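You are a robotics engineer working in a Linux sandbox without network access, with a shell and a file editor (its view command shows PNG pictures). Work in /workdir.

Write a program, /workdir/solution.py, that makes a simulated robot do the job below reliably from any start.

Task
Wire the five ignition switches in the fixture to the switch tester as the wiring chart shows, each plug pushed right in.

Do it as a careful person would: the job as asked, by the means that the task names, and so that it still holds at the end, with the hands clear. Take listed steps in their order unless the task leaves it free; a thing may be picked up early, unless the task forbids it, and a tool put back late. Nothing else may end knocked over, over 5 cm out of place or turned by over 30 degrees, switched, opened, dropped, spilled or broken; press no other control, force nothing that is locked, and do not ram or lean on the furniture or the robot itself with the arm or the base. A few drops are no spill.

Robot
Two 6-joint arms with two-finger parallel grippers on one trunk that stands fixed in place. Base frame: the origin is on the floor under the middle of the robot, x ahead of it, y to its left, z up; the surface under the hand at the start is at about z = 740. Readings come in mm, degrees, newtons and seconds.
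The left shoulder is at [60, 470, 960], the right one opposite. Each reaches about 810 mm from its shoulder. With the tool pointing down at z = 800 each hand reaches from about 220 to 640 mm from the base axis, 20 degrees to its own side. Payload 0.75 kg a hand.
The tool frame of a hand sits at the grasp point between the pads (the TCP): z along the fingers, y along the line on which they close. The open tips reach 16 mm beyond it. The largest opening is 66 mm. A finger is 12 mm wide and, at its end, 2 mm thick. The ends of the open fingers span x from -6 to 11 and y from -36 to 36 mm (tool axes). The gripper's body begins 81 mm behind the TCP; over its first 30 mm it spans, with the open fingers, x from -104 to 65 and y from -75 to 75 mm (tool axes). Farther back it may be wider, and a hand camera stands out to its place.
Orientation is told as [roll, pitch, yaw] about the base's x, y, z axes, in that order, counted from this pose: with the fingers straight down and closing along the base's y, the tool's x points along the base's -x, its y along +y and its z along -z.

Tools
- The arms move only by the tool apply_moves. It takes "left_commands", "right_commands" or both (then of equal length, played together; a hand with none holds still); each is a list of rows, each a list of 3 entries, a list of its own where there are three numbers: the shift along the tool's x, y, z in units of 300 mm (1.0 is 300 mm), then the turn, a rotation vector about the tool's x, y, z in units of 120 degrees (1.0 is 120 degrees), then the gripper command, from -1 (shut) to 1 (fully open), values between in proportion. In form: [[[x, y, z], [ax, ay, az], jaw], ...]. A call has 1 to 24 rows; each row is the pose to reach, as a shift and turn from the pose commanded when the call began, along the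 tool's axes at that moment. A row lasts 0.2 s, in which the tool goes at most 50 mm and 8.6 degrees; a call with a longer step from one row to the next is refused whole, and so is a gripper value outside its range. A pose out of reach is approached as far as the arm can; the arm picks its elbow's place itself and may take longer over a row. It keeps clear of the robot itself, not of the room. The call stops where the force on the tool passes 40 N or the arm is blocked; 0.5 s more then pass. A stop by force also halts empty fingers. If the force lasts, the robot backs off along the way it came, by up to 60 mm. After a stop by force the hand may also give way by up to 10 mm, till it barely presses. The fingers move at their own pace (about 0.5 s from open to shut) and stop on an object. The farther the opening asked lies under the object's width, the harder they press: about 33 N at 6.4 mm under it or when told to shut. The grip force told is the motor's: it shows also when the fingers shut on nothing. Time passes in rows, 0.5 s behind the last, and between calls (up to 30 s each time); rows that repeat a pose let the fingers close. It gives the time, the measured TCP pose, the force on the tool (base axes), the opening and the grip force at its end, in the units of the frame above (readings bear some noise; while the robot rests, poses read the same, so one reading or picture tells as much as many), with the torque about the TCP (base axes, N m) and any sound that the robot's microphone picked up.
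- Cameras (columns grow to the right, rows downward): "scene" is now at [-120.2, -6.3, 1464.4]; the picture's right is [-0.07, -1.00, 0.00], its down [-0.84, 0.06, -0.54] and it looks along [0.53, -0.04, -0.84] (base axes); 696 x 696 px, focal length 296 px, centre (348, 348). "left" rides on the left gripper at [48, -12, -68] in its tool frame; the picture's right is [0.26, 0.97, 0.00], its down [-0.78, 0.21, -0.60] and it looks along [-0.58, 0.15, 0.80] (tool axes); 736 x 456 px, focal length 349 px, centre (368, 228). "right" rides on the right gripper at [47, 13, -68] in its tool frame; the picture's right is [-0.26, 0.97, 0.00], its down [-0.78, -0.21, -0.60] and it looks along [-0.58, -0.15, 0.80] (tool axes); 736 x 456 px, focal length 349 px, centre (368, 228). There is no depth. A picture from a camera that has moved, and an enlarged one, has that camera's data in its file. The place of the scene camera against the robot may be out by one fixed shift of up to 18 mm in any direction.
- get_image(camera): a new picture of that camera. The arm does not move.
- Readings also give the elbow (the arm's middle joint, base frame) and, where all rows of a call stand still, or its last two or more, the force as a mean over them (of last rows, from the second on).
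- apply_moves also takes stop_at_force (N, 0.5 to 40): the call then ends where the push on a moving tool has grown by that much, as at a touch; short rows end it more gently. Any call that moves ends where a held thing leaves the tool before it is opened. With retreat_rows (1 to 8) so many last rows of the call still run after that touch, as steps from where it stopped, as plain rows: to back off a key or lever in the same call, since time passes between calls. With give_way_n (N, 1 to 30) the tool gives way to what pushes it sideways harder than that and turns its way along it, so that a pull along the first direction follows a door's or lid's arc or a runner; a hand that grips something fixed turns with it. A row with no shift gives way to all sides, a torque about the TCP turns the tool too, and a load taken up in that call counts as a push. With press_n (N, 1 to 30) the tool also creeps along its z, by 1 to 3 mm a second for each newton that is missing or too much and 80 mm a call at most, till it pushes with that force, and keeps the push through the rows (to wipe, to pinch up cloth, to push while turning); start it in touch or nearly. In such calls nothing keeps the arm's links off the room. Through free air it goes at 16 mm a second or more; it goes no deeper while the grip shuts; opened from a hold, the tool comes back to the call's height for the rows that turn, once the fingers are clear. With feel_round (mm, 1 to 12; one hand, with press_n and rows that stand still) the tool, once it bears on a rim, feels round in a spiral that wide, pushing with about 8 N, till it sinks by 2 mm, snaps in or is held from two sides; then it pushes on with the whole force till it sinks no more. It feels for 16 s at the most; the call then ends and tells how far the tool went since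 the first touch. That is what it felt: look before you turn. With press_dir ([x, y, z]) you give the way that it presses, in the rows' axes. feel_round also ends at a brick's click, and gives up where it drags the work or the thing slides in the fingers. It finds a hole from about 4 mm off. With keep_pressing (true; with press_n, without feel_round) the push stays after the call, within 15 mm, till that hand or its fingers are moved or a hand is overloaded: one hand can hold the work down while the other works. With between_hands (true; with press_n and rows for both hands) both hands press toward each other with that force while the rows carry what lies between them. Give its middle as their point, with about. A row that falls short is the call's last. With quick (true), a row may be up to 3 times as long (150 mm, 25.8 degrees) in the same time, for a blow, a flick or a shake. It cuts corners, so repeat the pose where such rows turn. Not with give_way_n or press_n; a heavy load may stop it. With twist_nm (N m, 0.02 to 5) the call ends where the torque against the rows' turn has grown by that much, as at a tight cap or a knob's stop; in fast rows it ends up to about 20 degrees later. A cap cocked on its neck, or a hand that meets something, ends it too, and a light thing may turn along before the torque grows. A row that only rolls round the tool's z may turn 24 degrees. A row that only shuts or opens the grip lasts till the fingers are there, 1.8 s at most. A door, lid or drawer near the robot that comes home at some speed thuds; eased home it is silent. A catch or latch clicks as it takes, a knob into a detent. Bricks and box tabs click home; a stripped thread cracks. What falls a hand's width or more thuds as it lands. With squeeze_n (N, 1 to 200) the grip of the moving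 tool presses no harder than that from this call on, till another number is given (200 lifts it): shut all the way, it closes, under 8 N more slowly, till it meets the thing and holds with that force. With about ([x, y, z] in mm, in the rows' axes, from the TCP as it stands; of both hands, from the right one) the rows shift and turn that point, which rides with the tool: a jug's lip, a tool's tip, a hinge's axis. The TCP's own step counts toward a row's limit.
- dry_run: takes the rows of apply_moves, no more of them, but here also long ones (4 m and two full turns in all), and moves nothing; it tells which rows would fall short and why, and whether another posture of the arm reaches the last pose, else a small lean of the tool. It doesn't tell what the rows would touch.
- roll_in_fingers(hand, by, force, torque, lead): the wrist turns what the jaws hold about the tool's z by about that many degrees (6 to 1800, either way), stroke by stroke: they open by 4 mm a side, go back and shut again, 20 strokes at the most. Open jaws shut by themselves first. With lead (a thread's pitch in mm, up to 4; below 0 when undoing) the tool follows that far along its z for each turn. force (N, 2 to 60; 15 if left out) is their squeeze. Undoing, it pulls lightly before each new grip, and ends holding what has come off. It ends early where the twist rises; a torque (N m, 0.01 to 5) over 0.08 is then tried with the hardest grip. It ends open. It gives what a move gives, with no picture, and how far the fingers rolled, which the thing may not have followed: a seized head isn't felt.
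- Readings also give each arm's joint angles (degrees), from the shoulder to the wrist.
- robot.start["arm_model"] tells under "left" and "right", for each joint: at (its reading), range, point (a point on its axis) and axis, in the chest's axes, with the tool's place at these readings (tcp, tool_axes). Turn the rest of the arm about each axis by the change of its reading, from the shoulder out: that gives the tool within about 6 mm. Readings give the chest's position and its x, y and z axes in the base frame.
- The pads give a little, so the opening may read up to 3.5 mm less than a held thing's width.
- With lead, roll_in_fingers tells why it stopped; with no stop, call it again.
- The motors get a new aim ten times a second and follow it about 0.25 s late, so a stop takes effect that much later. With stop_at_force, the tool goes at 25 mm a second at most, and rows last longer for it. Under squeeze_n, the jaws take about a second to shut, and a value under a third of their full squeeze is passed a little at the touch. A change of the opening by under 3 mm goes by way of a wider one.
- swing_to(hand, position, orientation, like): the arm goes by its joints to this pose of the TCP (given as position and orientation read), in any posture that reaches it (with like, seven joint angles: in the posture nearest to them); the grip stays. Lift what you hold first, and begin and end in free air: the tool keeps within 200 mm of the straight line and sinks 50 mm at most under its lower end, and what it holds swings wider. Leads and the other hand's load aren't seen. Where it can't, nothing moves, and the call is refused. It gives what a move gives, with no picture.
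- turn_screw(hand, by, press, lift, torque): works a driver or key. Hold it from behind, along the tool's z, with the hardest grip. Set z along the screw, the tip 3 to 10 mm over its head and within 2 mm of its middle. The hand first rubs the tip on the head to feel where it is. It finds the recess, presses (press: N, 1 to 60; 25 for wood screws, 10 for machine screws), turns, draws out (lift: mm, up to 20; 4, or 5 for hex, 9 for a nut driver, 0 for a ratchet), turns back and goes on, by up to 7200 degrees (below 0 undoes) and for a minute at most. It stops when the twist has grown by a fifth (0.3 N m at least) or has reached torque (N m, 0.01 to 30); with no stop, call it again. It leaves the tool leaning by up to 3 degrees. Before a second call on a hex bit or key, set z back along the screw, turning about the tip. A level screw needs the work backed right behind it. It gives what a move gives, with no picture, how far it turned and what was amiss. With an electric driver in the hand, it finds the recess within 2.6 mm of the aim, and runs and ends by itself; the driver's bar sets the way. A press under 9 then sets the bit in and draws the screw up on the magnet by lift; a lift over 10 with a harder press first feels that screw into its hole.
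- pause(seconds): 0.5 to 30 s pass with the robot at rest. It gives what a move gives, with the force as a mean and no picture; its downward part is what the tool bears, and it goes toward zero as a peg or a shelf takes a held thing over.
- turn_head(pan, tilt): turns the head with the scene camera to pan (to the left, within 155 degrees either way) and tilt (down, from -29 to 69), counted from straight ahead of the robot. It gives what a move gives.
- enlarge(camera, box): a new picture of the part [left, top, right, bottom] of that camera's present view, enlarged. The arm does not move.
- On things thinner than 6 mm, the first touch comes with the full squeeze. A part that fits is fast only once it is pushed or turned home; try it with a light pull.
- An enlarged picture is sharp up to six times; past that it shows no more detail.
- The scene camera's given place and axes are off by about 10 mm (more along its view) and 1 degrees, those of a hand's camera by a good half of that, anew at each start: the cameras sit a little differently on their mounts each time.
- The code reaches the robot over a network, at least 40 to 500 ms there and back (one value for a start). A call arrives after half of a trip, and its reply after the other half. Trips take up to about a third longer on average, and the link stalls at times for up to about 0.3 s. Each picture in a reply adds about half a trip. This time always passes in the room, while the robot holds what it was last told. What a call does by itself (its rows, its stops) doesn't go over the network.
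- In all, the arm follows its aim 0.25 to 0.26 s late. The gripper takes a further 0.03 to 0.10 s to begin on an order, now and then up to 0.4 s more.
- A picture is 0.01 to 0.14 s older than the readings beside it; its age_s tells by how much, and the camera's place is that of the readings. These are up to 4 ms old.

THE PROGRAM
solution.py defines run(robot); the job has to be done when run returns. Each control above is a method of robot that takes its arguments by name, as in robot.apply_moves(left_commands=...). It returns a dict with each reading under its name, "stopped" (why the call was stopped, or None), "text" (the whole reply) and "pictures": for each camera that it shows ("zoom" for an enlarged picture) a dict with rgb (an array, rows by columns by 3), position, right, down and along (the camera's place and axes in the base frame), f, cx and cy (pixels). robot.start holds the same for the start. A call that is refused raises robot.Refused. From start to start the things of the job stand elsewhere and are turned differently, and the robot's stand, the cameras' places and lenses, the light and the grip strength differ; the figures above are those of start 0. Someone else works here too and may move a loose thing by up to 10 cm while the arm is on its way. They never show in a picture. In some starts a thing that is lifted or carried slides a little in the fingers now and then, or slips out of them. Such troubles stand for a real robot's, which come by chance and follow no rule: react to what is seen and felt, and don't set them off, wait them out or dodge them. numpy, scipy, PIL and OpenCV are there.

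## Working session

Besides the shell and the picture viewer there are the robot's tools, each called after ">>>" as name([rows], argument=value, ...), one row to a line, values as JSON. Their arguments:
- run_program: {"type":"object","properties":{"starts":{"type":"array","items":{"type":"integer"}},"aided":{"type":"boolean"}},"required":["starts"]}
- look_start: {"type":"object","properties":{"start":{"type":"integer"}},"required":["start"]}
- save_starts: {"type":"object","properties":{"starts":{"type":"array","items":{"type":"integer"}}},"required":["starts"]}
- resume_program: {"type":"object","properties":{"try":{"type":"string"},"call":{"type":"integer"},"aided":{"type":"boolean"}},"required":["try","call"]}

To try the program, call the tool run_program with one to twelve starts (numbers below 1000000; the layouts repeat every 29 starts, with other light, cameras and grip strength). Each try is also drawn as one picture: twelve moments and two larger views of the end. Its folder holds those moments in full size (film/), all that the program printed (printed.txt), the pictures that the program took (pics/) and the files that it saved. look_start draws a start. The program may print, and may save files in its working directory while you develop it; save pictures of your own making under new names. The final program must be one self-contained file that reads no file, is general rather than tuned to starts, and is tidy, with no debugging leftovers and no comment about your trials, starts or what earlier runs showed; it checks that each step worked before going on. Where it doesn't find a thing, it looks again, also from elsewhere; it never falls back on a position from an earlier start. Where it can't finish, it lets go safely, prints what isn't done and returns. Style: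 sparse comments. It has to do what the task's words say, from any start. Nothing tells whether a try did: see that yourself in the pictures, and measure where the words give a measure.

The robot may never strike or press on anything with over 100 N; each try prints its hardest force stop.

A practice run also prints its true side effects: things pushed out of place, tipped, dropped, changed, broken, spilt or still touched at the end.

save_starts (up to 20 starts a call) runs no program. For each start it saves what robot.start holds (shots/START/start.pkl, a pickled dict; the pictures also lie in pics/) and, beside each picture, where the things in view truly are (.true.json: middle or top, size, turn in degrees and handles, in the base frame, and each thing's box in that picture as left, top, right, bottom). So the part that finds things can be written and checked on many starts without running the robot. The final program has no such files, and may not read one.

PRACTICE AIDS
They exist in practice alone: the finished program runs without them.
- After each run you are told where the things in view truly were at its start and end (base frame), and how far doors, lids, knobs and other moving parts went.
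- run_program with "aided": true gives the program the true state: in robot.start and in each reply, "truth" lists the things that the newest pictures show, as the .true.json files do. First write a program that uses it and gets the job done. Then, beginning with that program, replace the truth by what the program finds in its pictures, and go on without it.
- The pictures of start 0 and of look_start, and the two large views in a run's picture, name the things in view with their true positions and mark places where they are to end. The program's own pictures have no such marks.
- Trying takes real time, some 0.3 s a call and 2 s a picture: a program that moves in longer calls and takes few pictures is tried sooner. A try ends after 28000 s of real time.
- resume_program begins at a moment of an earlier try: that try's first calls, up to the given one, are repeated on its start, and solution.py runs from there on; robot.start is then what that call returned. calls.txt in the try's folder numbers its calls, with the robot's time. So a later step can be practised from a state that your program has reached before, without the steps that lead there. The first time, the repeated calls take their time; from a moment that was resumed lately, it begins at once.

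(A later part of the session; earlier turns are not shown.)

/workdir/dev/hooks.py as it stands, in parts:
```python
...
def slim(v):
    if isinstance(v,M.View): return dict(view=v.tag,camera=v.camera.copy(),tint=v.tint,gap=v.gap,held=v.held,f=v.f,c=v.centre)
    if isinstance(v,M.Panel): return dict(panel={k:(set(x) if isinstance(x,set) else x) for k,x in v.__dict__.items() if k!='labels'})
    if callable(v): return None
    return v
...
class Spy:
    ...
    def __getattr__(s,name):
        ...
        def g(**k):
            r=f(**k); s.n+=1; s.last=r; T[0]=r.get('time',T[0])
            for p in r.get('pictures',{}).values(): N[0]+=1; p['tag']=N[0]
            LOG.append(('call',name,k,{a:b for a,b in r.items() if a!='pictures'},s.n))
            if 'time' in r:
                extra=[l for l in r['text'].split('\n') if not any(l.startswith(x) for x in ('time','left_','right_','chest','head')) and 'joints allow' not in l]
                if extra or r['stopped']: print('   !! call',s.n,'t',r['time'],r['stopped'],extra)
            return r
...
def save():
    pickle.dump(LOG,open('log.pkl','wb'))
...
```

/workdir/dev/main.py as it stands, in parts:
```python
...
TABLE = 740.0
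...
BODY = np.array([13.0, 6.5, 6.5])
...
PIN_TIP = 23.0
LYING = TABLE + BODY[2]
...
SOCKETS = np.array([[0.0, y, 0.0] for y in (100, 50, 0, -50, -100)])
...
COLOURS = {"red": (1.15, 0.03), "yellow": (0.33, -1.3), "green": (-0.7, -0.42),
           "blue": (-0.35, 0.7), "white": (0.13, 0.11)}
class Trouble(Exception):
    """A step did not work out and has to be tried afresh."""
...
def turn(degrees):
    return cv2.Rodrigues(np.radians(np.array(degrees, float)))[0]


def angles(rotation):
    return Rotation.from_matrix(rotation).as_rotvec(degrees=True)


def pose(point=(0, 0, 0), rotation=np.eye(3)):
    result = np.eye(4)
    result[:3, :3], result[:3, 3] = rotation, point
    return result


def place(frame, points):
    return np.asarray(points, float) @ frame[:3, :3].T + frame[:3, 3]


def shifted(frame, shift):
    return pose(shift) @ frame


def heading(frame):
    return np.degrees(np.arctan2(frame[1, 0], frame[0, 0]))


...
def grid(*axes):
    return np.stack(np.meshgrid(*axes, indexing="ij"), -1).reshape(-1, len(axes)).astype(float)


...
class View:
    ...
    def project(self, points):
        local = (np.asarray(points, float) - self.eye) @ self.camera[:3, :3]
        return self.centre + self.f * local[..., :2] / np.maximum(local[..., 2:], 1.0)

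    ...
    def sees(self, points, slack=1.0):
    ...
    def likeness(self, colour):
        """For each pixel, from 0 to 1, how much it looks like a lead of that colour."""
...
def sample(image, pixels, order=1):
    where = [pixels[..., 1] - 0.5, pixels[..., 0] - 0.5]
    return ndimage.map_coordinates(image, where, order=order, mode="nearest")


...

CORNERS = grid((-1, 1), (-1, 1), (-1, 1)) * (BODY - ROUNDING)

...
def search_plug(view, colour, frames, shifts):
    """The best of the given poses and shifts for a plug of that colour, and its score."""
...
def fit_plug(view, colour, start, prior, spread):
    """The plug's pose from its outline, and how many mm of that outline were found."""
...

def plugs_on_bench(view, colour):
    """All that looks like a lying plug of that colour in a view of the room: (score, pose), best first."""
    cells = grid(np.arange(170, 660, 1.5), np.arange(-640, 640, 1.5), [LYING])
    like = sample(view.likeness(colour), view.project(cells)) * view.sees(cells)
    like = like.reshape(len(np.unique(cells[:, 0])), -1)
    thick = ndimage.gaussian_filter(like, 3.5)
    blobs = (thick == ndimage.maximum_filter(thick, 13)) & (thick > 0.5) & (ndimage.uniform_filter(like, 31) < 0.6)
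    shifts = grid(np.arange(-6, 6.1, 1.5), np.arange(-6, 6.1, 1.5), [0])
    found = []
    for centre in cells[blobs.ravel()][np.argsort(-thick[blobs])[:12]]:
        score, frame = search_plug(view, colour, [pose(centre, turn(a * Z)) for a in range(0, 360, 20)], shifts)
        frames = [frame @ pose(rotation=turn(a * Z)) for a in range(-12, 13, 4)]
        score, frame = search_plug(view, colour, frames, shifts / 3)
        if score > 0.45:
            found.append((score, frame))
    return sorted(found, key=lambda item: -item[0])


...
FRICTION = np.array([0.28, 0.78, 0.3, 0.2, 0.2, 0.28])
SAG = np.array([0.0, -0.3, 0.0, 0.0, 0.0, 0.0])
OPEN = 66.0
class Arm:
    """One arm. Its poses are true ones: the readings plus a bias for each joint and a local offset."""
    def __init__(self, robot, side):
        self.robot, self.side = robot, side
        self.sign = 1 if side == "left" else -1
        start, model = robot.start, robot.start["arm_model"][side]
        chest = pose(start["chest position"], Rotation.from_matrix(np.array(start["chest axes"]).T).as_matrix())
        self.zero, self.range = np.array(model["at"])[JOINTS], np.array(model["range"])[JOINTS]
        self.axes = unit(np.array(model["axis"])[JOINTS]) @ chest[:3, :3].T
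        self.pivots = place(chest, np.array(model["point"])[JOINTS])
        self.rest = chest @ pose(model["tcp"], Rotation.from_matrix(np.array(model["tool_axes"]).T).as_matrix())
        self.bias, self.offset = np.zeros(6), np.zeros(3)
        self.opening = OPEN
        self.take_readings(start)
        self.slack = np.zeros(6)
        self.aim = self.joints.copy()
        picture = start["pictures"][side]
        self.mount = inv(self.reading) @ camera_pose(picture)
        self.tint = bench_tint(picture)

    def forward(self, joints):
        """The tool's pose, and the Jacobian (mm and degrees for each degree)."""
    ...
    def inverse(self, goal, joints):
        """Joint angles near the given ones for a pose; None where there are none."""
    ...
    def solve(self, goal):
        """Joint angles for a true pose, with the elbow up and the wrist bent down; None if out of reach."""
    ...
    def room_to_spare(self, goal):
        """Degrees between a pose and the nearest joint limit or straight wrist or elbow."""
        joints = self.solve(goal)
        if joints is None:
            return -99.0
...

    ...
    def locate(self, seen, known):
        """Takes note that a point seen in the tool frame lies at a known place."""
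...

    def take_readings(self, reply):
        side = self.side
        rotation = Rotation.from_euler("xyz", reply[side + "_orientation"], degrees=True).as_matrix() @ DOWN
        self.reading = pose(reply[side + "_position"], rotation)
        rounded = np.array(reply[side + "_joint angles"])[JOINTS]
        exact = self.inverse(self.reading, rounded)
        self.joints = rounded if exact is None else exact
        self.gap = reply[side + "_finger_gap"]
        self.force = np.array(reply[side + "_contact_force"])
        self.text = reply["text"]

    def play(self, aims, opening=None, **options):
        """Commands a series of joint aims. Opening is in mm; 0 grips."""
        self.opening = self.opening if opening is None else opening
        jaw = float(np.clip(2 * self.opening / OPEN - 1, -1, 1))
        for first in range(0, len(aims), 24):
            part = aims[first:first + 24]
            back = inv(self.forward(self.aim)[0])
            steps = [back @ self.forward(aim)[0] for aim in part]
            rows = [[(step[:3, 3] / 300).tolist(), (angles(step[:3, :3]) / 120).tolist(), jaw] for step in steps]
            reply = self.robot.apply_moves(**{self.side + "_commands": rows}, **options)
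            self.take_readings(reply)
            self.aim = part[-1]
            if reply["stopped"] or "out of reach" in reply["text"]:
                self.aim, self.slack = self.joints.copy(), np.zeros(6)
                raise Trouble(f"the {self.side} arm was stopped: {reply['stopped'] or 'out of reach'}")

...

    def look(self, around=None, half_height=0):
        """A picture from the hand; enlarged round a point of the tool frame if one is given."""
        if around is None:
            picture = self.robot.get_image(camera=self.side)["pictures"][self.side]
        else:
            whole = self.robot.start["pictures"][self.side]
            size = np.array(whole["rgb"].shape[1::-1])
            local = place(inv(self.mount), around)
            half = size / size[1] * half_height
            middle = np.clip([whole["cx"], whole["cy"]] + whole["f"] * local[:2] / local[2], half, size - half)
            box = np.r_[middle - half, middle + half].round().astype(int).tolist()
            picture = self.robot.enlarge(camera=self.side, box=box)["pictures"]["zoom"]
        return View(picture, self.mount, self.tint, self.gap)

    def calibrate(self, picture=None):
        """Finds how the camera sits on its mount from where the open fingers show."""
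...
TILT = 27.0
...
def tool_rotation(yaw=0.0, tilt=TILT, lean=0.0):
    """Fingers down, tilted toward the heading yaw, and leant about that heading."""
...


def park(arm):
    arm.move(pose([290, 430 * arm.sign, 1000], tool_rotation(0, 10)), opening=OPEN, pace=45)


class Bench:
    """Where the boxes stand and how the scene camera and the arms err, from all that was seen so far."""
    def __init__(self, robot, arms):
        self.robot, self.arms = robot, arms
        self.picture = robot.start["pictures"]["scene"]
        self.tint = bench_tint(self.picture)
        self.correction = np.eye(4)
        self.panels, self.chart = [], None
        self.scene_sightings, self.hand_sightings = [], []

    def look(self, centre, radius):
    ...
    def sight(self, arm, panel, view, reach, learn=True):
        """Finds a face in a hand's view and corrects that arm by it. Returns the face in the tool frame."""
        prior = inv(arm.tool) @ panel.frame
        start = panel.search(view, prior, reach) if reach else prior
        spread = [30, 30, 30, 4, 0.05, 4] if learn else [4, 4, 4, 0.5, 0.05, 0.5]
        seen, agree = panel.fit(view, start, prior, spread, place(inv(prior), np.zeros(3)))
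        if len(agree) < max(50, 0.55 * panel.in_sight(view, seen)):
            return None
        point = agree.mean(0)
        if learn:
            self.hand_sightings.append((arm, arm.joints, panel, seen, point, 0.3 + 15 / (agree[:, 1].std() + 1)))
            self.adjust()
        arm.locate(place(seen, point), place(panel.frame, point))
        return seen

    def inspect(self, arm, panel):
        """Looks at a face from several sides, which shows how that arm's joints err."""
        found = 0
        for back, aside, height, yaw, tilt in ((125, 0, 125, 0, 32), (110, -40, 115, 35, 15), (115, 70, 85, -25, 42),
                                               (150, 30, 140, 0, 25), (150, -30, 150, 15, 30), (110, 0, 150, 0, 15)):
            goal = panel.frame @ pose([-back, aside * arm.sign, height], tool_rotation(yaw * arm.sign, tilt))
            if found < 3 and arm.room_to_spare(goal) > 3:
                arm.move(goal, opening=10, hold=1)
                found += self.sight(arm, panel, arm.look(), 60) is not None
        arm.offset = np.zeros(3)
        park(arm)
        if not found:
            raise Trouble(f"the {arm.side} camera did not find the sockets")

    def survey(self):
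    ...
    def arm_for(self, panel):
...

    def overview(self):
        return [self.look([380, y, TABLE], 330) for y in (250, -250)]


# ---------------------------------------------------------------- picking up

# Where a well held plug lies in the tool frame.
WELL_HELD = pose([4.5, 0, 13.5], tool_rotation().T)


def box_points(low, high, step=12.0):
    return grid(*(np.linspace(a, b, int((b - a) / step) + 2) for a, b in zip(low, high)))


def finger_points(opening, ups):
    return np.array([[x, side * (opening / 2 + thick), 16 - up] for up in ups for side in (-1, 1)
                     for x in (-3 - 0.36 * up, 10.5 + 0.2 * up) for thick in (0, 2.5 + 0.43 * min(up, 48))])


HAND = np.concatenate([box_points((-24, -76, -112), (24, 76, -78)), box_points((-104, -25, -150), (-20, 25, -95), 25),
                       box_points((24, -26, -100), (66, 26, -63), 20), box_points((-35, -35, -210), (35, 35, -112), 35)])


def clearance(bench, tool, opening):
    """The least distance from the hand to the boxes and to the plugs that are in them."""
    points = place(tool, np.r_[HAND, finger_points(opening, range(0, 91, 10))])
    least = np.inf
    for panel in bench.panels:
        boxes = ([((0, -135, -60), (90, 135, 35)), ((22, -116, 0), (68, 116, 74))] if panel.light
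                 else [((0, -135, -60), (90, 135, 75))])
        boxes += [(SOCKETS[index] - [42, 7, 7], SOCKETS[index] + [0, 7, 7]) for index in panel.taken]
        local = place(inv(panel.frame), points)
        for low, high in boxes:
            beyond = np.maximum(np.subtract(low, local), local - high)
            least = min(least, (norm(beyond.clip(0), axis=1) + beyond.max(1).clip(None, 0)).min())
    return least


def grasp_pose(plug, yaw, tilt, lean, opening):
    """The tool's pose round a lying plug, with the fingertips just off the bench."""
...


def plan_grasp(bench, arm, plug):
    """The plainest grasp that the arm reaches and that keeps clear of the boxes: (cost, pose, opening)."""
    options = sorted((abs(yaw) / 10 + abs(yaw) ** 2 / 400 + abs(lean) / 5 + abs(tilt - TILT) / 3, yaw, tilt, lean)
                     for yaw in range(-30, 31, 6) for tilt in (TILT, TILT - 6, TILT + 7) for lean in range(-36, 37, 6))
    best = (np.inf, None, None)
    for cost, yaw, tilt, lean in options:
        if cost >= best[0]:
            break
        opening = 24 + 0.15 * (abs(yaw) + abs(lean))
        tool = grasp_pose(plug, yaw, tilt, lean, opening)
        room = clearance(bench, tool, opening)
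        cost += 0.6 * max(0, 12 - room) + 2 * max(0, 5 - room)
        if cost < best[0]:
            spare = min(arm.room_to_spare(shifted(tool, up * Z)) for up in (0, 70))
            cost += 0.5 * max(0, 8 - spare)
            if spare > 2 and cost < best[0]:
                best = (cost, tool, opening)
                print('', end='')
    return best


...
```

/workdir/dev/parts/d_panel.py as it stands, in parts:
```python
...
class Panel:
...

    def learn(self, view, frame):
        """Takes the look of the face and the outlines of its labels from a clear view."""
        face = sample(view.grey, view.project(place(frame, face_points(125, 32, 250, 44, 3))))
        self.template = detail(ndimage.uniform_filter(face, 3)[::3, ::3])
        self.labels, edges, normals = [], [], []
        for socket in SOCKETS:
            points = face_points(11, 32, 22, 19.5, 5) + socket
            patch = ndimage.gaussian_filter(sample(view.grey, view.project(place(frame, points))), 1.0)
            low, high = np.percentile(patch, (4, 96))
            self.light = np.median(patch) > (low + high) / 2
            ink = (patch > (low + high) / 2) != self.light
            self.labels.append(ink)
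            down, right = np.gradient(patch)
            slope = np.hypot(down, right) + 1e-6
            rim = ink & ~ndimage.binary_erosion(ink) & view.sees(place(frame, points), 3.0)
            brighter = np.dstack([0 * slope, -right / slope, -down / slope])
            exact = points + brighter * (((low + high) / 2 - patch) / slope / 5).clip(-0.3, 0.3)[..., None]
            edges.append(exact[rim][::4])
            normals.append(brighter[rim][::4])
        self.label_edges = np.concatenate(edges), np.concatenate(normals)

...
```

```bash
cd /workdir/dev && python - <<'EOF'
p='parts/e_arm.py'; s=open(p).read()
a=s.index("    def play(self"); b=s.index("    def look(self")
s=s[:a]+'''    def play(self, aims, opening=None):
        """Commands a series of joint aims. Opening is in mm; 0 grips."""
        self.opening = self.opening if opening is None else opening
        jaw = float(np.clip(2 * self.opening / OPEN - 1, -1, 1))
        frames = [self.forward(aim)[0] for aim in [self.aim, *aims]]
        steps = [inv(a) @ b for a, b in zip(frames, frames[1:])]
        counts = [int(max(norm(step[:3, 3]) / 47, norm(angles(step[:3, :3])) / 8.2)) + 1 for step in steps]
        aims = [a + (b - a) * (k + 1) / count for a, b, count in zip([self.aim, *aims], aims, counts)
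                for k in range(count)]
        for first in range(0, len(aims), 24):
            part = aims[first:first + 24]
            back = inv(self.forward(self.aim)[0])
            steps = [back @ self.forward(aim)[0] for aim in part]
            rows = [[(step[:3, 3] / 300).tolist(), (angles(step[:3, :3]) / 120).tolist(), jaw] for step in steps]
            reply = self.robot.apply_moves(**{self.side + "_commands": rows})
            self.take_readings(reply)
            self.aim = part[-1]
            if reply["stopped"] or "out of reach" in reply["text"]:
                self.aim = self.joints.copy()
                raise Trouble(f"the {self.side} arm was stopped: {reply['stopped'] or 'out of reach'}")

    def path(self, start, goal, pace):
        """Joint angles that take the TCP straight from one set of them to another."""
        first, last = self.forward(start)[0], self.forward(goal)[0]
        count = int(np.ceil(max(norm(last[:3, 3] - first[:3, 3]) / pace, 0.01,
                                norm(angles(first[:3, :3].T @ last[:3, :3])) / 7.5, abs(goal[5] - start[5]) / 9)))
        path = []
        for part in np.arange(1, count + 1) / count:
            blend = start + part * (goal - start)
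            wanted = pose(first[:3, 3] + part * (last[:3, 3] - first[:3, 3]), self.forward(blend)[0][:3, :3])
            joints = self.inverse(wanted, blend)
            path.append(blend if joints is None or np.abs(joints - blend).max() > 25 else joints)
        return path

    def move(self, *goals, opening=None, pace=35.0, hold=1, free=True):
        """Goes through poses, leading each joint by what its friction will hold back.

        Where the move ends in free air, the joints' lag also shows how the command has drifted.
        """
        path = [self.joints]
        for goal in goals:
            joints = self.solve(goal)
            if joints is None:
                raise Trouble(f"the {self.side} arm can't reach that far")
            path += self.path(path[-1], joints, pace)
        at, lead, aims = self.joints, self.aim - self.joints - SAG, []
        for joints in path[1:]:
            goes = np.abs(joints - at) > 0.07
            lead = np.where(goes, np.sign(joints - at) * FRICTION, lead)
            at = np.where(goes, joints, at)
            aims.append(joints + SAG + lead)
        self.play(aims + aims[-1:] * hold, opening)
        if free:
            lag = self.aim - self.joints - SAG
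            slid = np.ptp(path, axis=0) > 0.4
            self.aim = self.aim + 0.5 * (np.where(slid, lead, lag.clip(-FRICTION, FRICTION)) - lag)

    def relax(self):
        """Takes the push off whatever the hand bears on."""
        self.play([self.joints + SAG + 0.5 * (self.aim - self.joints - SAG).clip(-FRICTION, FRICTION)] * 2)

    def set_opening(self, opening):
        self.play([self.aim] * 3, opening)

'''+s[b:]
s=s.replace("""        self.take_readings(start)
        self.slack = np.zeros(6)
""","""        self.sounds = []
        self.take_readings(start)
""")
s=s.replace("""        self.text = reply["text"]
""","""        self.sounds += [line for line in reply["text"].splitlines() if line.startswith("heard")]

    def heard(self, sound):
        return any(sound in line for line in self.sounds)
""")
open(p,'w').write(s)

p='parts/c_plug.py'; s=open(p).read()
a=s.index("def plugs_on_bench")
s=s[:a]+'''def plugs_on_bench(view, colour, like, long_enough):
    """All that looks like a lying plug in a view of the room, as (score, pose). The maps are over CELLS."""
    thick = ndimage.gaussian_filter(like, 3.5)
    blobs = ((thick == ndimage.maximum_filter(thick, 13)) & (thick > 0.45)
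             & (ndimage.uniform_filter(like, 31) < 0.6) & long_enough)
    shifts = grid(np.arange(-6, 6.1, 1.5), np.arange(-6, 6.1, 1.5), [0])
    found = []
    for centre in CELLS[blobs][np.argsort(-thick[blobs])[:8]]:
        score, frame = search_plug(view, colour, [pose(centre, turn(a * Z)) for a in range(0, 360, 20)], shifts)
        frames = [frame @ pose(rotation=turn(a * Z)) for a in range(-12, 13, 4)]
        found.append(search_plug(view, colour, frames, shifts / 3))
    return found


'''
s=s.replace("CORNERS = grid(","""CELL = 1.5
CELLS = grid(np.arange(170, 680, CELL), np.arange(-660, 660, CELL), [LYING]).reshape(340, 880, 3)
CORNERS = grid(""")
open(p,'w').write(s)

p='parts/f_survey.py'; s=open(p).read()
a=s.index("    def overview")
s=s[:a]+'''    def overview(self):
        """Maps the leads on the bench. Returns, for each colour, its lying plugs as (score, pose), best first."""
        self.views = [self.look([380, y, TABLE], 330) for y in (250, -250)]
        bare = np.ones(CELLS.shape[:2], bool)
        for panel in self.panels:
            local = place(inv(panel.frame), CELLS)
            bare &= (local[..., 0] < 0) | (np.abs(local[..., 1]) > 140 + 0.5 * local[..., 0])
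        plugs = {}
        for colour in COLOURS:
            maps = [sample(view.likeness(colour), view.project(CELLS)) * view.sees(CELLS) * bare for view in self.views]
            self.leads[colour] = np.maximum(*maps)
            parts, _ = ndimage.label(ndimage.maximum_filter(self.leads[colour] > 0.4, 11))
            lengths = [0] + [max(side.stop - side.start for side in box) for box in ndimage.find_objects(parts)]
            long_enough = (CELL * np.array(lengths) > 130)[parts]
            found = [plug for view, like in zip(self.views, maps) for plug in plugs_on_bench(view, colour, like, long_enough)]
            plugs[colour] = []
            for score, plug in sorted(found, key=lambda item: -item[0]):
                known = [other for _, other in plugs[colour]] + self.plugged(colour)
                if score > 0.55 and all(norm(self.views[0].project(plug[:3, 3]) - self.views[0].project(other[:3, 3])) > 22
                                        for other in known):
                    plugs[colour].append((score, plug))
        return plugs

    def plugged(self, colour):
        return [panel.seat(index) for panel, index in zip(self.panels, self.chart[colour]) if index in panel.taken]

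    def clutter(self, colour):
        """A map over CELLS of all leads but one."""
        return np.max([like for other, like in self.leads.items() if other != colour], 0)


def on_map(values, points):
    cells = (points[..., :2] - CELLS[0, 0, :2]) / CELL
    return ndimage.map_coordinates(values, [cells[..., 0], cells[..., 1]], order=1)


'''
s=s.replace("self.panels, self.chart = [], None","self.panels, self.chart, self.views, self.leads = [], None, [], {}")
s=s.replace("arm.move(goal, opening=10, hold=1)","arm.move(goal, opening=10)")
s=s.replace("opening=OPEN, pace=45)","pace=45, hold=0)")
s=s.replace("spread = [30, 30, 30, 4, 0.05, 4] if learn else [4, 4, 4, 0.5, 0.05, 0.5]","spread = [30, 30, 30, 4, 0.05, 4] if learn else [1.5, 4, 4, 0.2, 0.05, 0.1]")
open(p,'w').write(s)

p='parts/d_panel.py'; s=open(p).read()
s=s.replace("    def learn(self",'''    def seat(self, index, short=0.0, aside=0.0, up=0.0):
        """The pose of a plug that is right in a socket, or that far off it."""
        return self.frame @ pose(SOCKETS[index] + [-BODY[0] - short, aside, up])

    def learn(self''')
open(p,'w').write(s)

p='parts/g_grasp.py'; s=open(p).read()
open(p,'w').write(s[:s.index("def plan_grasp")])
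EOF
cat >> parts/g_grasp.py <<'EOF'
def plan_grasp(bench, arm, colour, plug):
    """The plainest grasp that the arm reaches and that keeps clear of the boxes: (cost, pose, opening)."""
    options = sorted((abs(yaw) / 10 + abs(yaw) ** 2 / 400 + abs(lean) / 5 + abs(tilt - TILT) / 3, yaw, tilt, lean)
                     for yaw in range(-30, 31, 6) for tilt in (TILT, TILT - 6, TILT + 7) for lean in range(-36, 37, 6))
    best = (np.inf, None, None)
    for cost, yaw, tilt, lean in options:
        if cost >= best[0]:
            break
        opening = 23 + 0.15 * (abs(yaw) + abs(lean))
        tool = grasp_pose(plug, yaw, tilt, lean, opening)
        room = clearance(bench, tool, opening)
        cost += 0.6 * max(0, 12 - room) + 2 * max(0, 5 - room)
        if cost < best[0]:
            spare = min(arm.room_to_spare(shifted(tool, up * Z)) for up in (0, 70))
            cost += 0.5 * max(0, 8 - spare)
            if spare > 2 and cost < best[0]:
                best = (cost, tool, opening)
    return best


def find_lying(arm, colour, plug, reach):
    """Looks for a lying plug near where it is expected. Returns its pose in the tool frame, or None."""
    back = inv(arm.tool)
    view = arm.look()
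    steps = np.arange(-1, 1.01, 1 / 14) * reach
    frames = [back @ plug @ pose([0, 0, up], turn(yaw * Z)) for yaw in (-24, -12, 0, 12, 24) for up in (-9, 0, 9)]
    score, frame = search_plug(view, colour, frames, grid(steps, steps, [0]) @ back[:3, :3].T)
    frame, found = fit_plug(view, colour, frame, frame, [8, 8, 8, 4, 1.5, 10])
    note(f'  lying {score:.2f} {found:.0f}', place(arm.tool, frame[:3, 3]) - plug[:3, 3], angles(plug[:3, :3].T @ (arm.tool @ frame)[:3, :3]))
    return frame if score > 0.5 and found > 35 else None


def find_held(arm, colour, expected):
    """The pose of the plug in the fingers."""
    if arm.gap < 8:
        raise Trouble(f"the {colour} plug is not in the fingers")
    view = arm.look(expected[:3, 3], 90)
    steps = np.arange(-6, 6.1, 1.0)
    frames = [expected @ pose(rotation=turn([0, pitch, 0])) for pitch in range(-18, 19, 6)]
    score, frame = search_plug(view, colour, frames, grid(steps, [-1, 0, 1], steps))
    square = pose(expected[:3, 3], turn(angles(frame[:3, :3] @ WELL_HELD[:3, :3].T) * Y) @ WELL_HELD[:3, :3])
    frame, found = fit_plug(view, colour, frame, square, [5, 1, 5, 0.5, 10, 0.5])
    note(f'  held {score:.2f} {found:.0f}', frame[:3, 3], angles(WELL_HELD[:3, :3].T @ frame[:3, :3]), 'gap', arm.gap)
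    if found < 25:
        raise Trouble(f"the {colour} plug was not seen in the fingers")
    return frame


def pick(bench, arm, colour, plug):
    """Picks a plug up and returns its pose in the tool frame."""
    arm.offset = np.zeros(3)
    for back, up, reach in ((40, 60, 35), (8, 26, 12)):
        _, tool, opening = plan_grasp(bench, arm, colour, plug)
        if tool is None:
            raise Trouble(f"the {arm.side} hand can't get at the {colour} plug")
        hover = shifted(tool, up * Z - back * plug[:3, 0])
        way = [shifted(hover, 70 * Z)] if arm.tool[2, 3] > 900 else []
        arm.move(*way, hover, opening=opening, pace=45 if way else 20)
        seen = find_lying(arm, colour, plug, reach)
        if seen is None:
            raise Trouble(f"the {colour} plug is not where it was")
        arm.locate(seen[:3, 3], plug[:3, 3])
        plug = pose(plug[:3, 3], turn(heading(arm.tool @ seen) * Z))
    cost, tool, opening = plan_grasp(bench, arm, colour, plug)
    arm.move(shifted(tool, 16 * Z), shifted(tool, 9 * Z), pace=10)
    arm.move(tool, pace=5, free=False)
    note('  grasp cost', round(cost, 1), 'clear', round(clearance(bench, tool, opening)), angles(plug[:3, :3].T @ tool[:3, :3] @ WELL_HELD[:3, :3]), 'err', (arm.tool - tool)[:3, 3] @ plug[:3, :3], arm.force)
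    arm.set_opening(0)
    expected = pose(place(inv(arm.tool), plug[:3, 3]) * [1, 0, 1], WELL_HELD[:3, :3])
    away = -X * max(0, 30 - clearance(bench, tool, opening))
    arm.move(shifted(tool, 45 * Z + away), pace=20)
    return find_held(arm, colour, expected)


def put_down(bench, arm, colour, held):
    """Lays the held plug on a bare patch in front of the boxes."""
    here = arm.tool @ held
    face = min(panel.frame[0, 3] for panel in bench.panels)
    busy = ndimage.uniform_filter(bench.clutter(colour), 25)
    spots = grid(np.arange(face - 210, face - 109, 10), here[1, 3] + arm.sign * np.arange(-70, 31, 10), [LYING + 1.5])
    costs = 3000 * on_map(busy, spots) + norm(spots - here[:3, 3], axis=1)
    for spot, yaw in itertools.product(spots[np.argsort(costs)], (60, 80, 30)):
        tool = pose(rotation=tool_rotation(yaw * arm.sign))
        tool = shifted(tool, spot - place(tool, held[:3, 3]))
        if min(arm.room_to_spare(shifted(tool, up * Z)) for up in (0, 60)) > 5 and clearance(bench, tool, 30) > 25:
            arm.move(shifted(arm.tool, [-25, 0, 15]), shifted(tool, 55 * Z), shifted(tool, 15 * Z), pace=30)
            arm.move(tool, pace=6, free=False)
            break
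    arm.set_opening(30)


EOF
cat > parts/h_job.py <<'EOF'
# ---------------------------------------------------------------- plugging in

PIN = PIN_TIP - BODY[0]


def check_hold(arm, colour, held):
    """Raises Trouble unless the plug lies square and far enough forward in the fingers."""
    ahead, _, up = place(inv(WELL_HELD), held[:3, 3])
    pitch = angles(WELL_HELD[:3, :3].T @ held[:3, :3])[1]
    if not (10 < arm.gap < 13.5 and -4.5 < ahead < 7 and -4.5 < up and -14 < pitch < 16):
        raise Trouble(f"the {colour} plug lies badly in the fingers")


class Insertion:
    """Brings a held plug to its socket and pushes it home."""

    def __init__(self, bench, arm, colour, held, panel, index):
        self.bench, self.arm, self.colour, self.held, self.panel, self.index = bench, arm, colour, held, panel, index
        self.lean = 0

        def cost(lean):
            self.lean = lean
            spare = min(arm.room_to_spare(self.tool_for(*where)) for where in ((-18, 0), (20, 0), (35, 75)))
            return abs(lean) / 6 + max(0, 12 - spare)

        self.lean = min(range(-36, 37, 6), key=cost)

    def tool_for(self, short, up=0.0, aside=0.0):
        """The tool's pose with the pin's tip on the socket's axis, that far short of home."""
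        pitch = angles(WELL_HELD[:3, :3].T @ self.held[:3, :3])[1]
        rotation = self.panel.frame[:3, :3] @ tool_rotation(0, np.clip(TILT + pitch, 19, 38), self.lean)
        tip = place(self.panel.seat(self.index, short, aside, up), PIN_TIP * X)
        return pose(tip - rotation @ place(self.held, PIN_TIP * X), rotation)

    def miss(self):
        """The pin's tip against its home, in the panel's axes."""
        return place(inv(self.panel.seat(self.index)) @ self.arm.tool @ self.held, PIN_TIP * X) - PIN_TIP * X

    def sight(self, reach, learn=False):
        view = self.arm.look()
        view.held = self.held
        before = self.miss()
        seen = self.bench.sight(self.arm, self.panel, view, reach, learn)
        note('  sight', seen is not None, before, '->', self.miss())
        return seen is not None

    def approach(self):
        arm = self.arm
        arm.offset = np.zeros(3)
        way = [shifted(arm.tool, [-20, 0, 45])]
        for short, up, aside in ((35, 75, 0), (55, 90, -25 * arm.sign), (45, 60, 25 * arm.sign)):
            arm.move(*way, self.tool_for(short, up, aside))
            way = []
            if self.sight(20, learn=True):
                return
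        raise Trouble("the sockets were not seen from the hand")

    def aim(self):
        """Stops just short of the socket, having come at it from behind so that no joint has slack left."""
        arm = self.arm
        arm.move(self.tool_for(PIN + 22), self.tool_for(PIN + 10), pace=15)
        self.held = find_held(arm, self.colour, self.held)
        check_hold(arm, self.colour, self.held)
        self.sight(6)
        for short in (6.0, 4.0, 2.5):
            arm.move(self.tool_for(PIN + short), pace=4)
            note('  aim', self.miss())
            if norm(self.miss()[1:]) < 1.0:
                break
        return norm(self.miss()[1:]) < 2.0

    def push(self):
        """Feels for the hole lightly, then pushes till the plug snaps in."""
        arm = self.arm
        arm.sounds = []
        arm.move(self.tool_for(0), pace=4, free=False)
        note('  probe', self.miss(), arm.force)
        if self.miss()[0] < -6:
            return False
        for beyond in (12, 18, 24):
            arm.move(self.tool_for(-beyond), pace=5, free=False)
            note('  push', beyond, self.miss(), arm.force, arm.sounds)
            if arm.heard("snap") or self.miss()[0] < -4:
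                break
        arm.relax()
        return arm.heard("snap")

    def run(self):
        self.approach()
        for _ in range(6):
            if self.aim() and self.push():
                self.panel.taken.add(self.index)
                self.arm.set_opening(26)
                return
        raise Trouble(f"the {self.colour} plug did not go in")


def withdraw(arm):
    tool = arm.tool
    arm.move(shifted(tool, 25 * Z - 15 * tool[:3, 2]), shifted(tool, [-45, 0, max(40, 900 - tool[2, 3])]), hold=0)
    park(arm)


def next_plug(bench, plugs, failures):
    """The plug to do next, as (colour, side, pose). Leads near the boxes come before wired ones can cover them."""
    options = []
    for colour, sockets in bench.chart.items():
        sides = [side for side, panel in enumerate(bench.panels) if sockets[side] not in panel.taken]
        lying = [plug for _, plug in plugs[colour][:len(sides)]]
        if len(sides) == 2 and len(lying) < 2:
            continue
        lying.sort(key=lambda plug: plug[1, 3] * np.sign(bench.panels[1].frame[1, 3] - bench.panels[0].frame[1, 3]))
        for side, plug in zip(sides, lying):
            panel = bench.panels[side]
            room = min(place(inv(panel.frame), other[:3, 3])[0] * -1 for other in lying)
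            drag = max(norm(panel.seat(sockets[side], 60)[:3, 3] - other[:3, 3]) for other in lying)
            options.append((200 * failures[colour] - 300 * (len(sides) == 1) + room + drag / 20, colour, side, plug))
    return min(options, key=lambda option: option[0])[1:] if options else None


def wire(bench):
    failures = dict.fromkeys(COLOURS, 0)
    for _ in range(24):
        if all(len(panel.taken) == 5 for panel in bench.panels):
            break
        choice = next_plug(bench, bench.overview(), failures)
        if choice is None:
            continue
        colour, side, plug = choice
        panel, index = bench.panels[side], bench.chart[colour][side]
        arm, held = bench.arm_for(panel), WELL_HELD
        note(colour, arm.side, plug[:3, 3], round(heading(plug)))
        try:
            held = pick(bench, arm, colour, plug)
            check_hold(arm, colour, held)
            Insertion(bench, arm, colour, held, panel, index).run()
        except Trouble as trouble:
            note('TROUBLE', trouble)
            failures[colour] += 1
            if arm.opening == 0 and arm.gap > 3:
                put_down(bench, arm, colour, held)
        withdraw(arm)


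def run(robot):
    arms = [Arm(robot, side) for side in ("left", "right")]
    for arm in arms:
        arm.calibrate(robot.start["pictures"][arm.side])
        park(arm)
    bench = Bench(robot, arms)
    bench.survey()
    wire(bench)
    note('END', [panel.taken for panel in bench.panels])
    for panel in bench.panels:
        bench.look(panel.frame[:3, 3], 150)
EOF
python - <<'EOF'
s=open('/workdir/dev/hooks.py').read()
s=s.replace("and 'joints allow' not in l]","and 'joints allow' not in l and 'stops so far' not in l and 'heard: snap'!=l]")
s+='''
def note(*a): print(f'[{N[0]}]',*a)
M.note=note
'''
s=s.replace("return dict(view=v.tag","return dict(view=v.tag").replace("    if callable(v): return None","    if callable(v) or (isinstance(v,np.ndarray) and v.size>5000): return None")
open('/workdir/dev/hooks.py','w').write(s)
EOF
sh build.sh; cat > ../solution.py <<'EOF'
import sys; sys.path.insert(0,'/workdir/dev')
import hooks, traceback
import main as M
def run(robot):
    sys.stdout=open('log.txt','w')
    try: M.run(hooks.Spy(robot))
    except Exception: traceback.print_exc(file=sys.stdout)
    hooks.save(); sys.stdout.close(); sys.stdout=sys.__stdout__
EOF
python -c "import hooks"
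```

```text
(no output)
```

>>> run_program(starts=[0,1,4])

```text
start 0: the program ran to its end; ended at 576 s after 372 calls; force stops 2, the hardest at 53 N; side effects: none; picture: runs/011_start0/film.png
truly, at the start (base frame, mm): red lead middle [388.0, 70.0, 743.0]; red plug middle [382.0, 342.0, 746.0], turned -105.0 degrees; red plug middle [394.0, -202.0, 746.0], turned -41.0 degrees; yellow lead middle [468.0, -81.0, 743.0]; yellow plug middle [493.0, 190.0, 746.0], turned -77.0 degrees; yellow plug middle [442.0, -351.0, 746.0], turned -170.0 degrees; green lead middle [287.0, 65.0, 743.0]; green plug middle [315.0, 334.0, 746.0], turned -153.0 degrees; green plug middle [278.0, -206.0, 746.0], turned -82.0 degrees; blue lead middle [322.0, -15.0, 743.0]; blue plug middle [271.0, 250.0, 747.0], turned -74.0 degrees; blue plug middle [354.0, -284.0, 746.0], turned -148.0 degrees; white lead middle [436.0, 42.0, 743.0]; white plug middle [446.0, 313.0, 746.0], turned -146.0 degrees; white plug middle [426.0, -230.0, 746.0], turned -51.0 degrees; switch tester middle [588.0, -130.0, 797.0], turned -90.0 degrees
truly, at the end (base frame, mm): red lead middle [440.0, 107.0, 767.0]; red plug middle [509.0, 280.0, 780.0], turned 108.0 degrees; red plug middle [530.0, -80.0, 780.0], turned 104.0 degrees; yellow lead middle [395.0, 81.0, 759.0]; yellow plug middle [514.0, 230.0, 780.0], turned 145.0 degrees; yellow plug middle [530.0, -30.0, 780.0], turned -87.0 degrees; green lead middle [383.0, -9.0, 754.0]; green plug middle [445.0, 189.0, 751.0], turned 157.0 degrees; green plug middle [530.0, -180.0, 780.0], turned 107.0 degrees; blue lead middle [417.0, -59.0, 751.0]; blue plug middle [503.0, 167.0, 749.0], turned 43.0 degrees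; blue plug middle [530.0, -230.0, 780.0], turned 133.0 degrees; white lead middle [388.0, 14.0, 745.0]; white plug middle [381.0, 189.0, 750.0], turned -28.0 degrees; white plug middle [474.0, -202.0, 746.0], turned -179.0 degrees; dial hub middle [383.0, -500.0, 745.0], turned -90.0 degrees

start 1: the program ran to its end; ended at 503 s after 311 calls; force stops 1, the hardest at 40 N; side effects: none; picture: runs/011_start1/film.png
truly, at the start (base frame, mm): red lead middle [380.0, -11.0, 744.0]; red plug middle [390.0, 260.0, 746.0], turned -100.0 degrees; red plug middle [412.0, -275.0, 746.0], turned -75.0 degrees; yellow lead middle [411.0, -160.0, 743.0]; yellow plug middle [422.0, 110.0, 747.0], turned -86.0 degrees; yellow plug middle [378.0, -430.0, 746.0], turned 134.0 degrees; green lead middle [309.0, -106.0, 743.0]; green plug middle [288.0, 165.0, 746.0], turned -141.0 degrees; green plug middle [330.0, -377.0, 746.0], turned -65.0 degrees; blue lead middle [460.0, 42.0, 743.0]; blue plug middle [448.0, 314.0, 746.0], turned 70.0 degrees; blue plug middle [460.0, -229.0, 746.0], turned 53.0 degrees; white lead middle [410.0, -29.0, 743.0]; white plug middle [463.0, 237.0, 746.0], turned -118.0 degrees; white plug middle [360.0, -292.0, 746.0], turned -136.0 degrees; switch fixture middle [572.0, 145.0, 797.0], turned -87.0 degrees
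truly, at the end (base frame, mm): red lead middle [416.0, 51.0, 759.0]; red plug middle [508.0, 242.0, 780.0], turned 9.0 degrees; red plug middle [530.0, -130.0, 780.0], turned 80.0 degrees; yellow lead middle [384.0, -163.0, 744.0]; yellow plug middle [403.0, 106.0, 746.0], turned 159.0 degrees; yellow plug middle [379.0, -434.0, 746.0], turned 60.0 degrees; green lead middle [418.0, -45.0, 759.0]; green plug middle [513.0, 142.0, 780.0], turned -9.0 degrees; green plug middle [530.0, -230.0, 780.0], turned 70.0 degrees; blue lead middle [419.0, -93.0, 758.0]; blue plug middle [516.0, 92.0, 780.0], turned -60.0 degrees; blue plug middle [530.0, -280.0, 780.0], turned -90.0 degrees; white lead middle [415.0, -42.0, 765.0]; white plug middle [519.0, 42.0, 780.0], turned 93.0 degrees; white plug middle [530.0, -180.0, 780.0], turned -80.0 degrees; dial hub middle [383.0, -550.0, 745.0], turned -90.0 degrees

start 4: the program ran to its end; ended at 519 s after 305 calls; force stops 0; side effects: none; picture: runs/011_start4/film.png
truly, at the start (base frame, mm): red lead middle [315.0, -64.0, 744.0]; red plug middle [391.0, 196.0, 747.0], turned -104.0 degrees; red plug middle [262.0, -325.0, 746.0], turned -160.0 degrees; yellow lead middle [450.0, -6.0, 743.0]; yellow plug middle [466.0, 264.0, 746.0], turned -61.0 degrees; yellow plug middle [418.0, -275.0, 746.0], turned -131.0 degrees; green lead middle [313.0, 22.0, 743.0]; green plug middle [309.0, 294.0, 746.0], turned 118.0 degrees; green plug middle [318.0, -250.0, 746.0], turned -87.0 degrees; blue lead middle [428.0, 82.0, 744.0]; blue plug middle [406.0, 353.0, 746.0], turned -43.0 degrees; blue plug middle [450.0, -188.0, 746.0], turned -94.0 degrees; white lead middle [371.0, 45.0, 743.0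]; white plug middle [366.0, 314.0, 746.0], turned -115.0 degrees; white plug middle [367.0, -225.0, 746.0], turned -83.0 degrees; switch tester middle [588.0, -130.0, 797.0], turned -90.0 degrees
truly, at the end (base frame, mm): red lead middle [415.0, 89.0, 759.0]; red plug middle [518.0, 278.0, 780.0], turned 93.0 degrees; red plug middle [530.0, -80.0, 780.0], turned 106.0 degrees; yellow lead middle [406.0, 85.0, 758.0]; yellow plug middle [521.0, 229.0, 780.0], turned 1.0 degrees; yellow plug middle [528.0, -30.0, 779.0], turned -99.0 degrees; green lead middle [417.0, 1.0, 758.0]; green plug middle [524.0, 179.0, 780.0], turned 64.0 degrees; green plug middle [530.0, -180.0, 780.0], turned 133.0 degrees; blue lead middle [420.0, -52.0, 756.0]; blue plug middle [526.0, 129.0, 780.0], turned 37.0 degrees; blue plug middle [530.0, -230.0, 780.0], turned 126.0 degrees; white lead middle [396.0, -21.0, 757.0]; white plug middle [529.0, 79.0, 780.0], turned 89.0 degrees; white plug middle [530.0, -130.0, 780.0], turned 100.0 degrees; dial hub middle [383.0, -500.0, 745.0], turned -90.0 degrees
```

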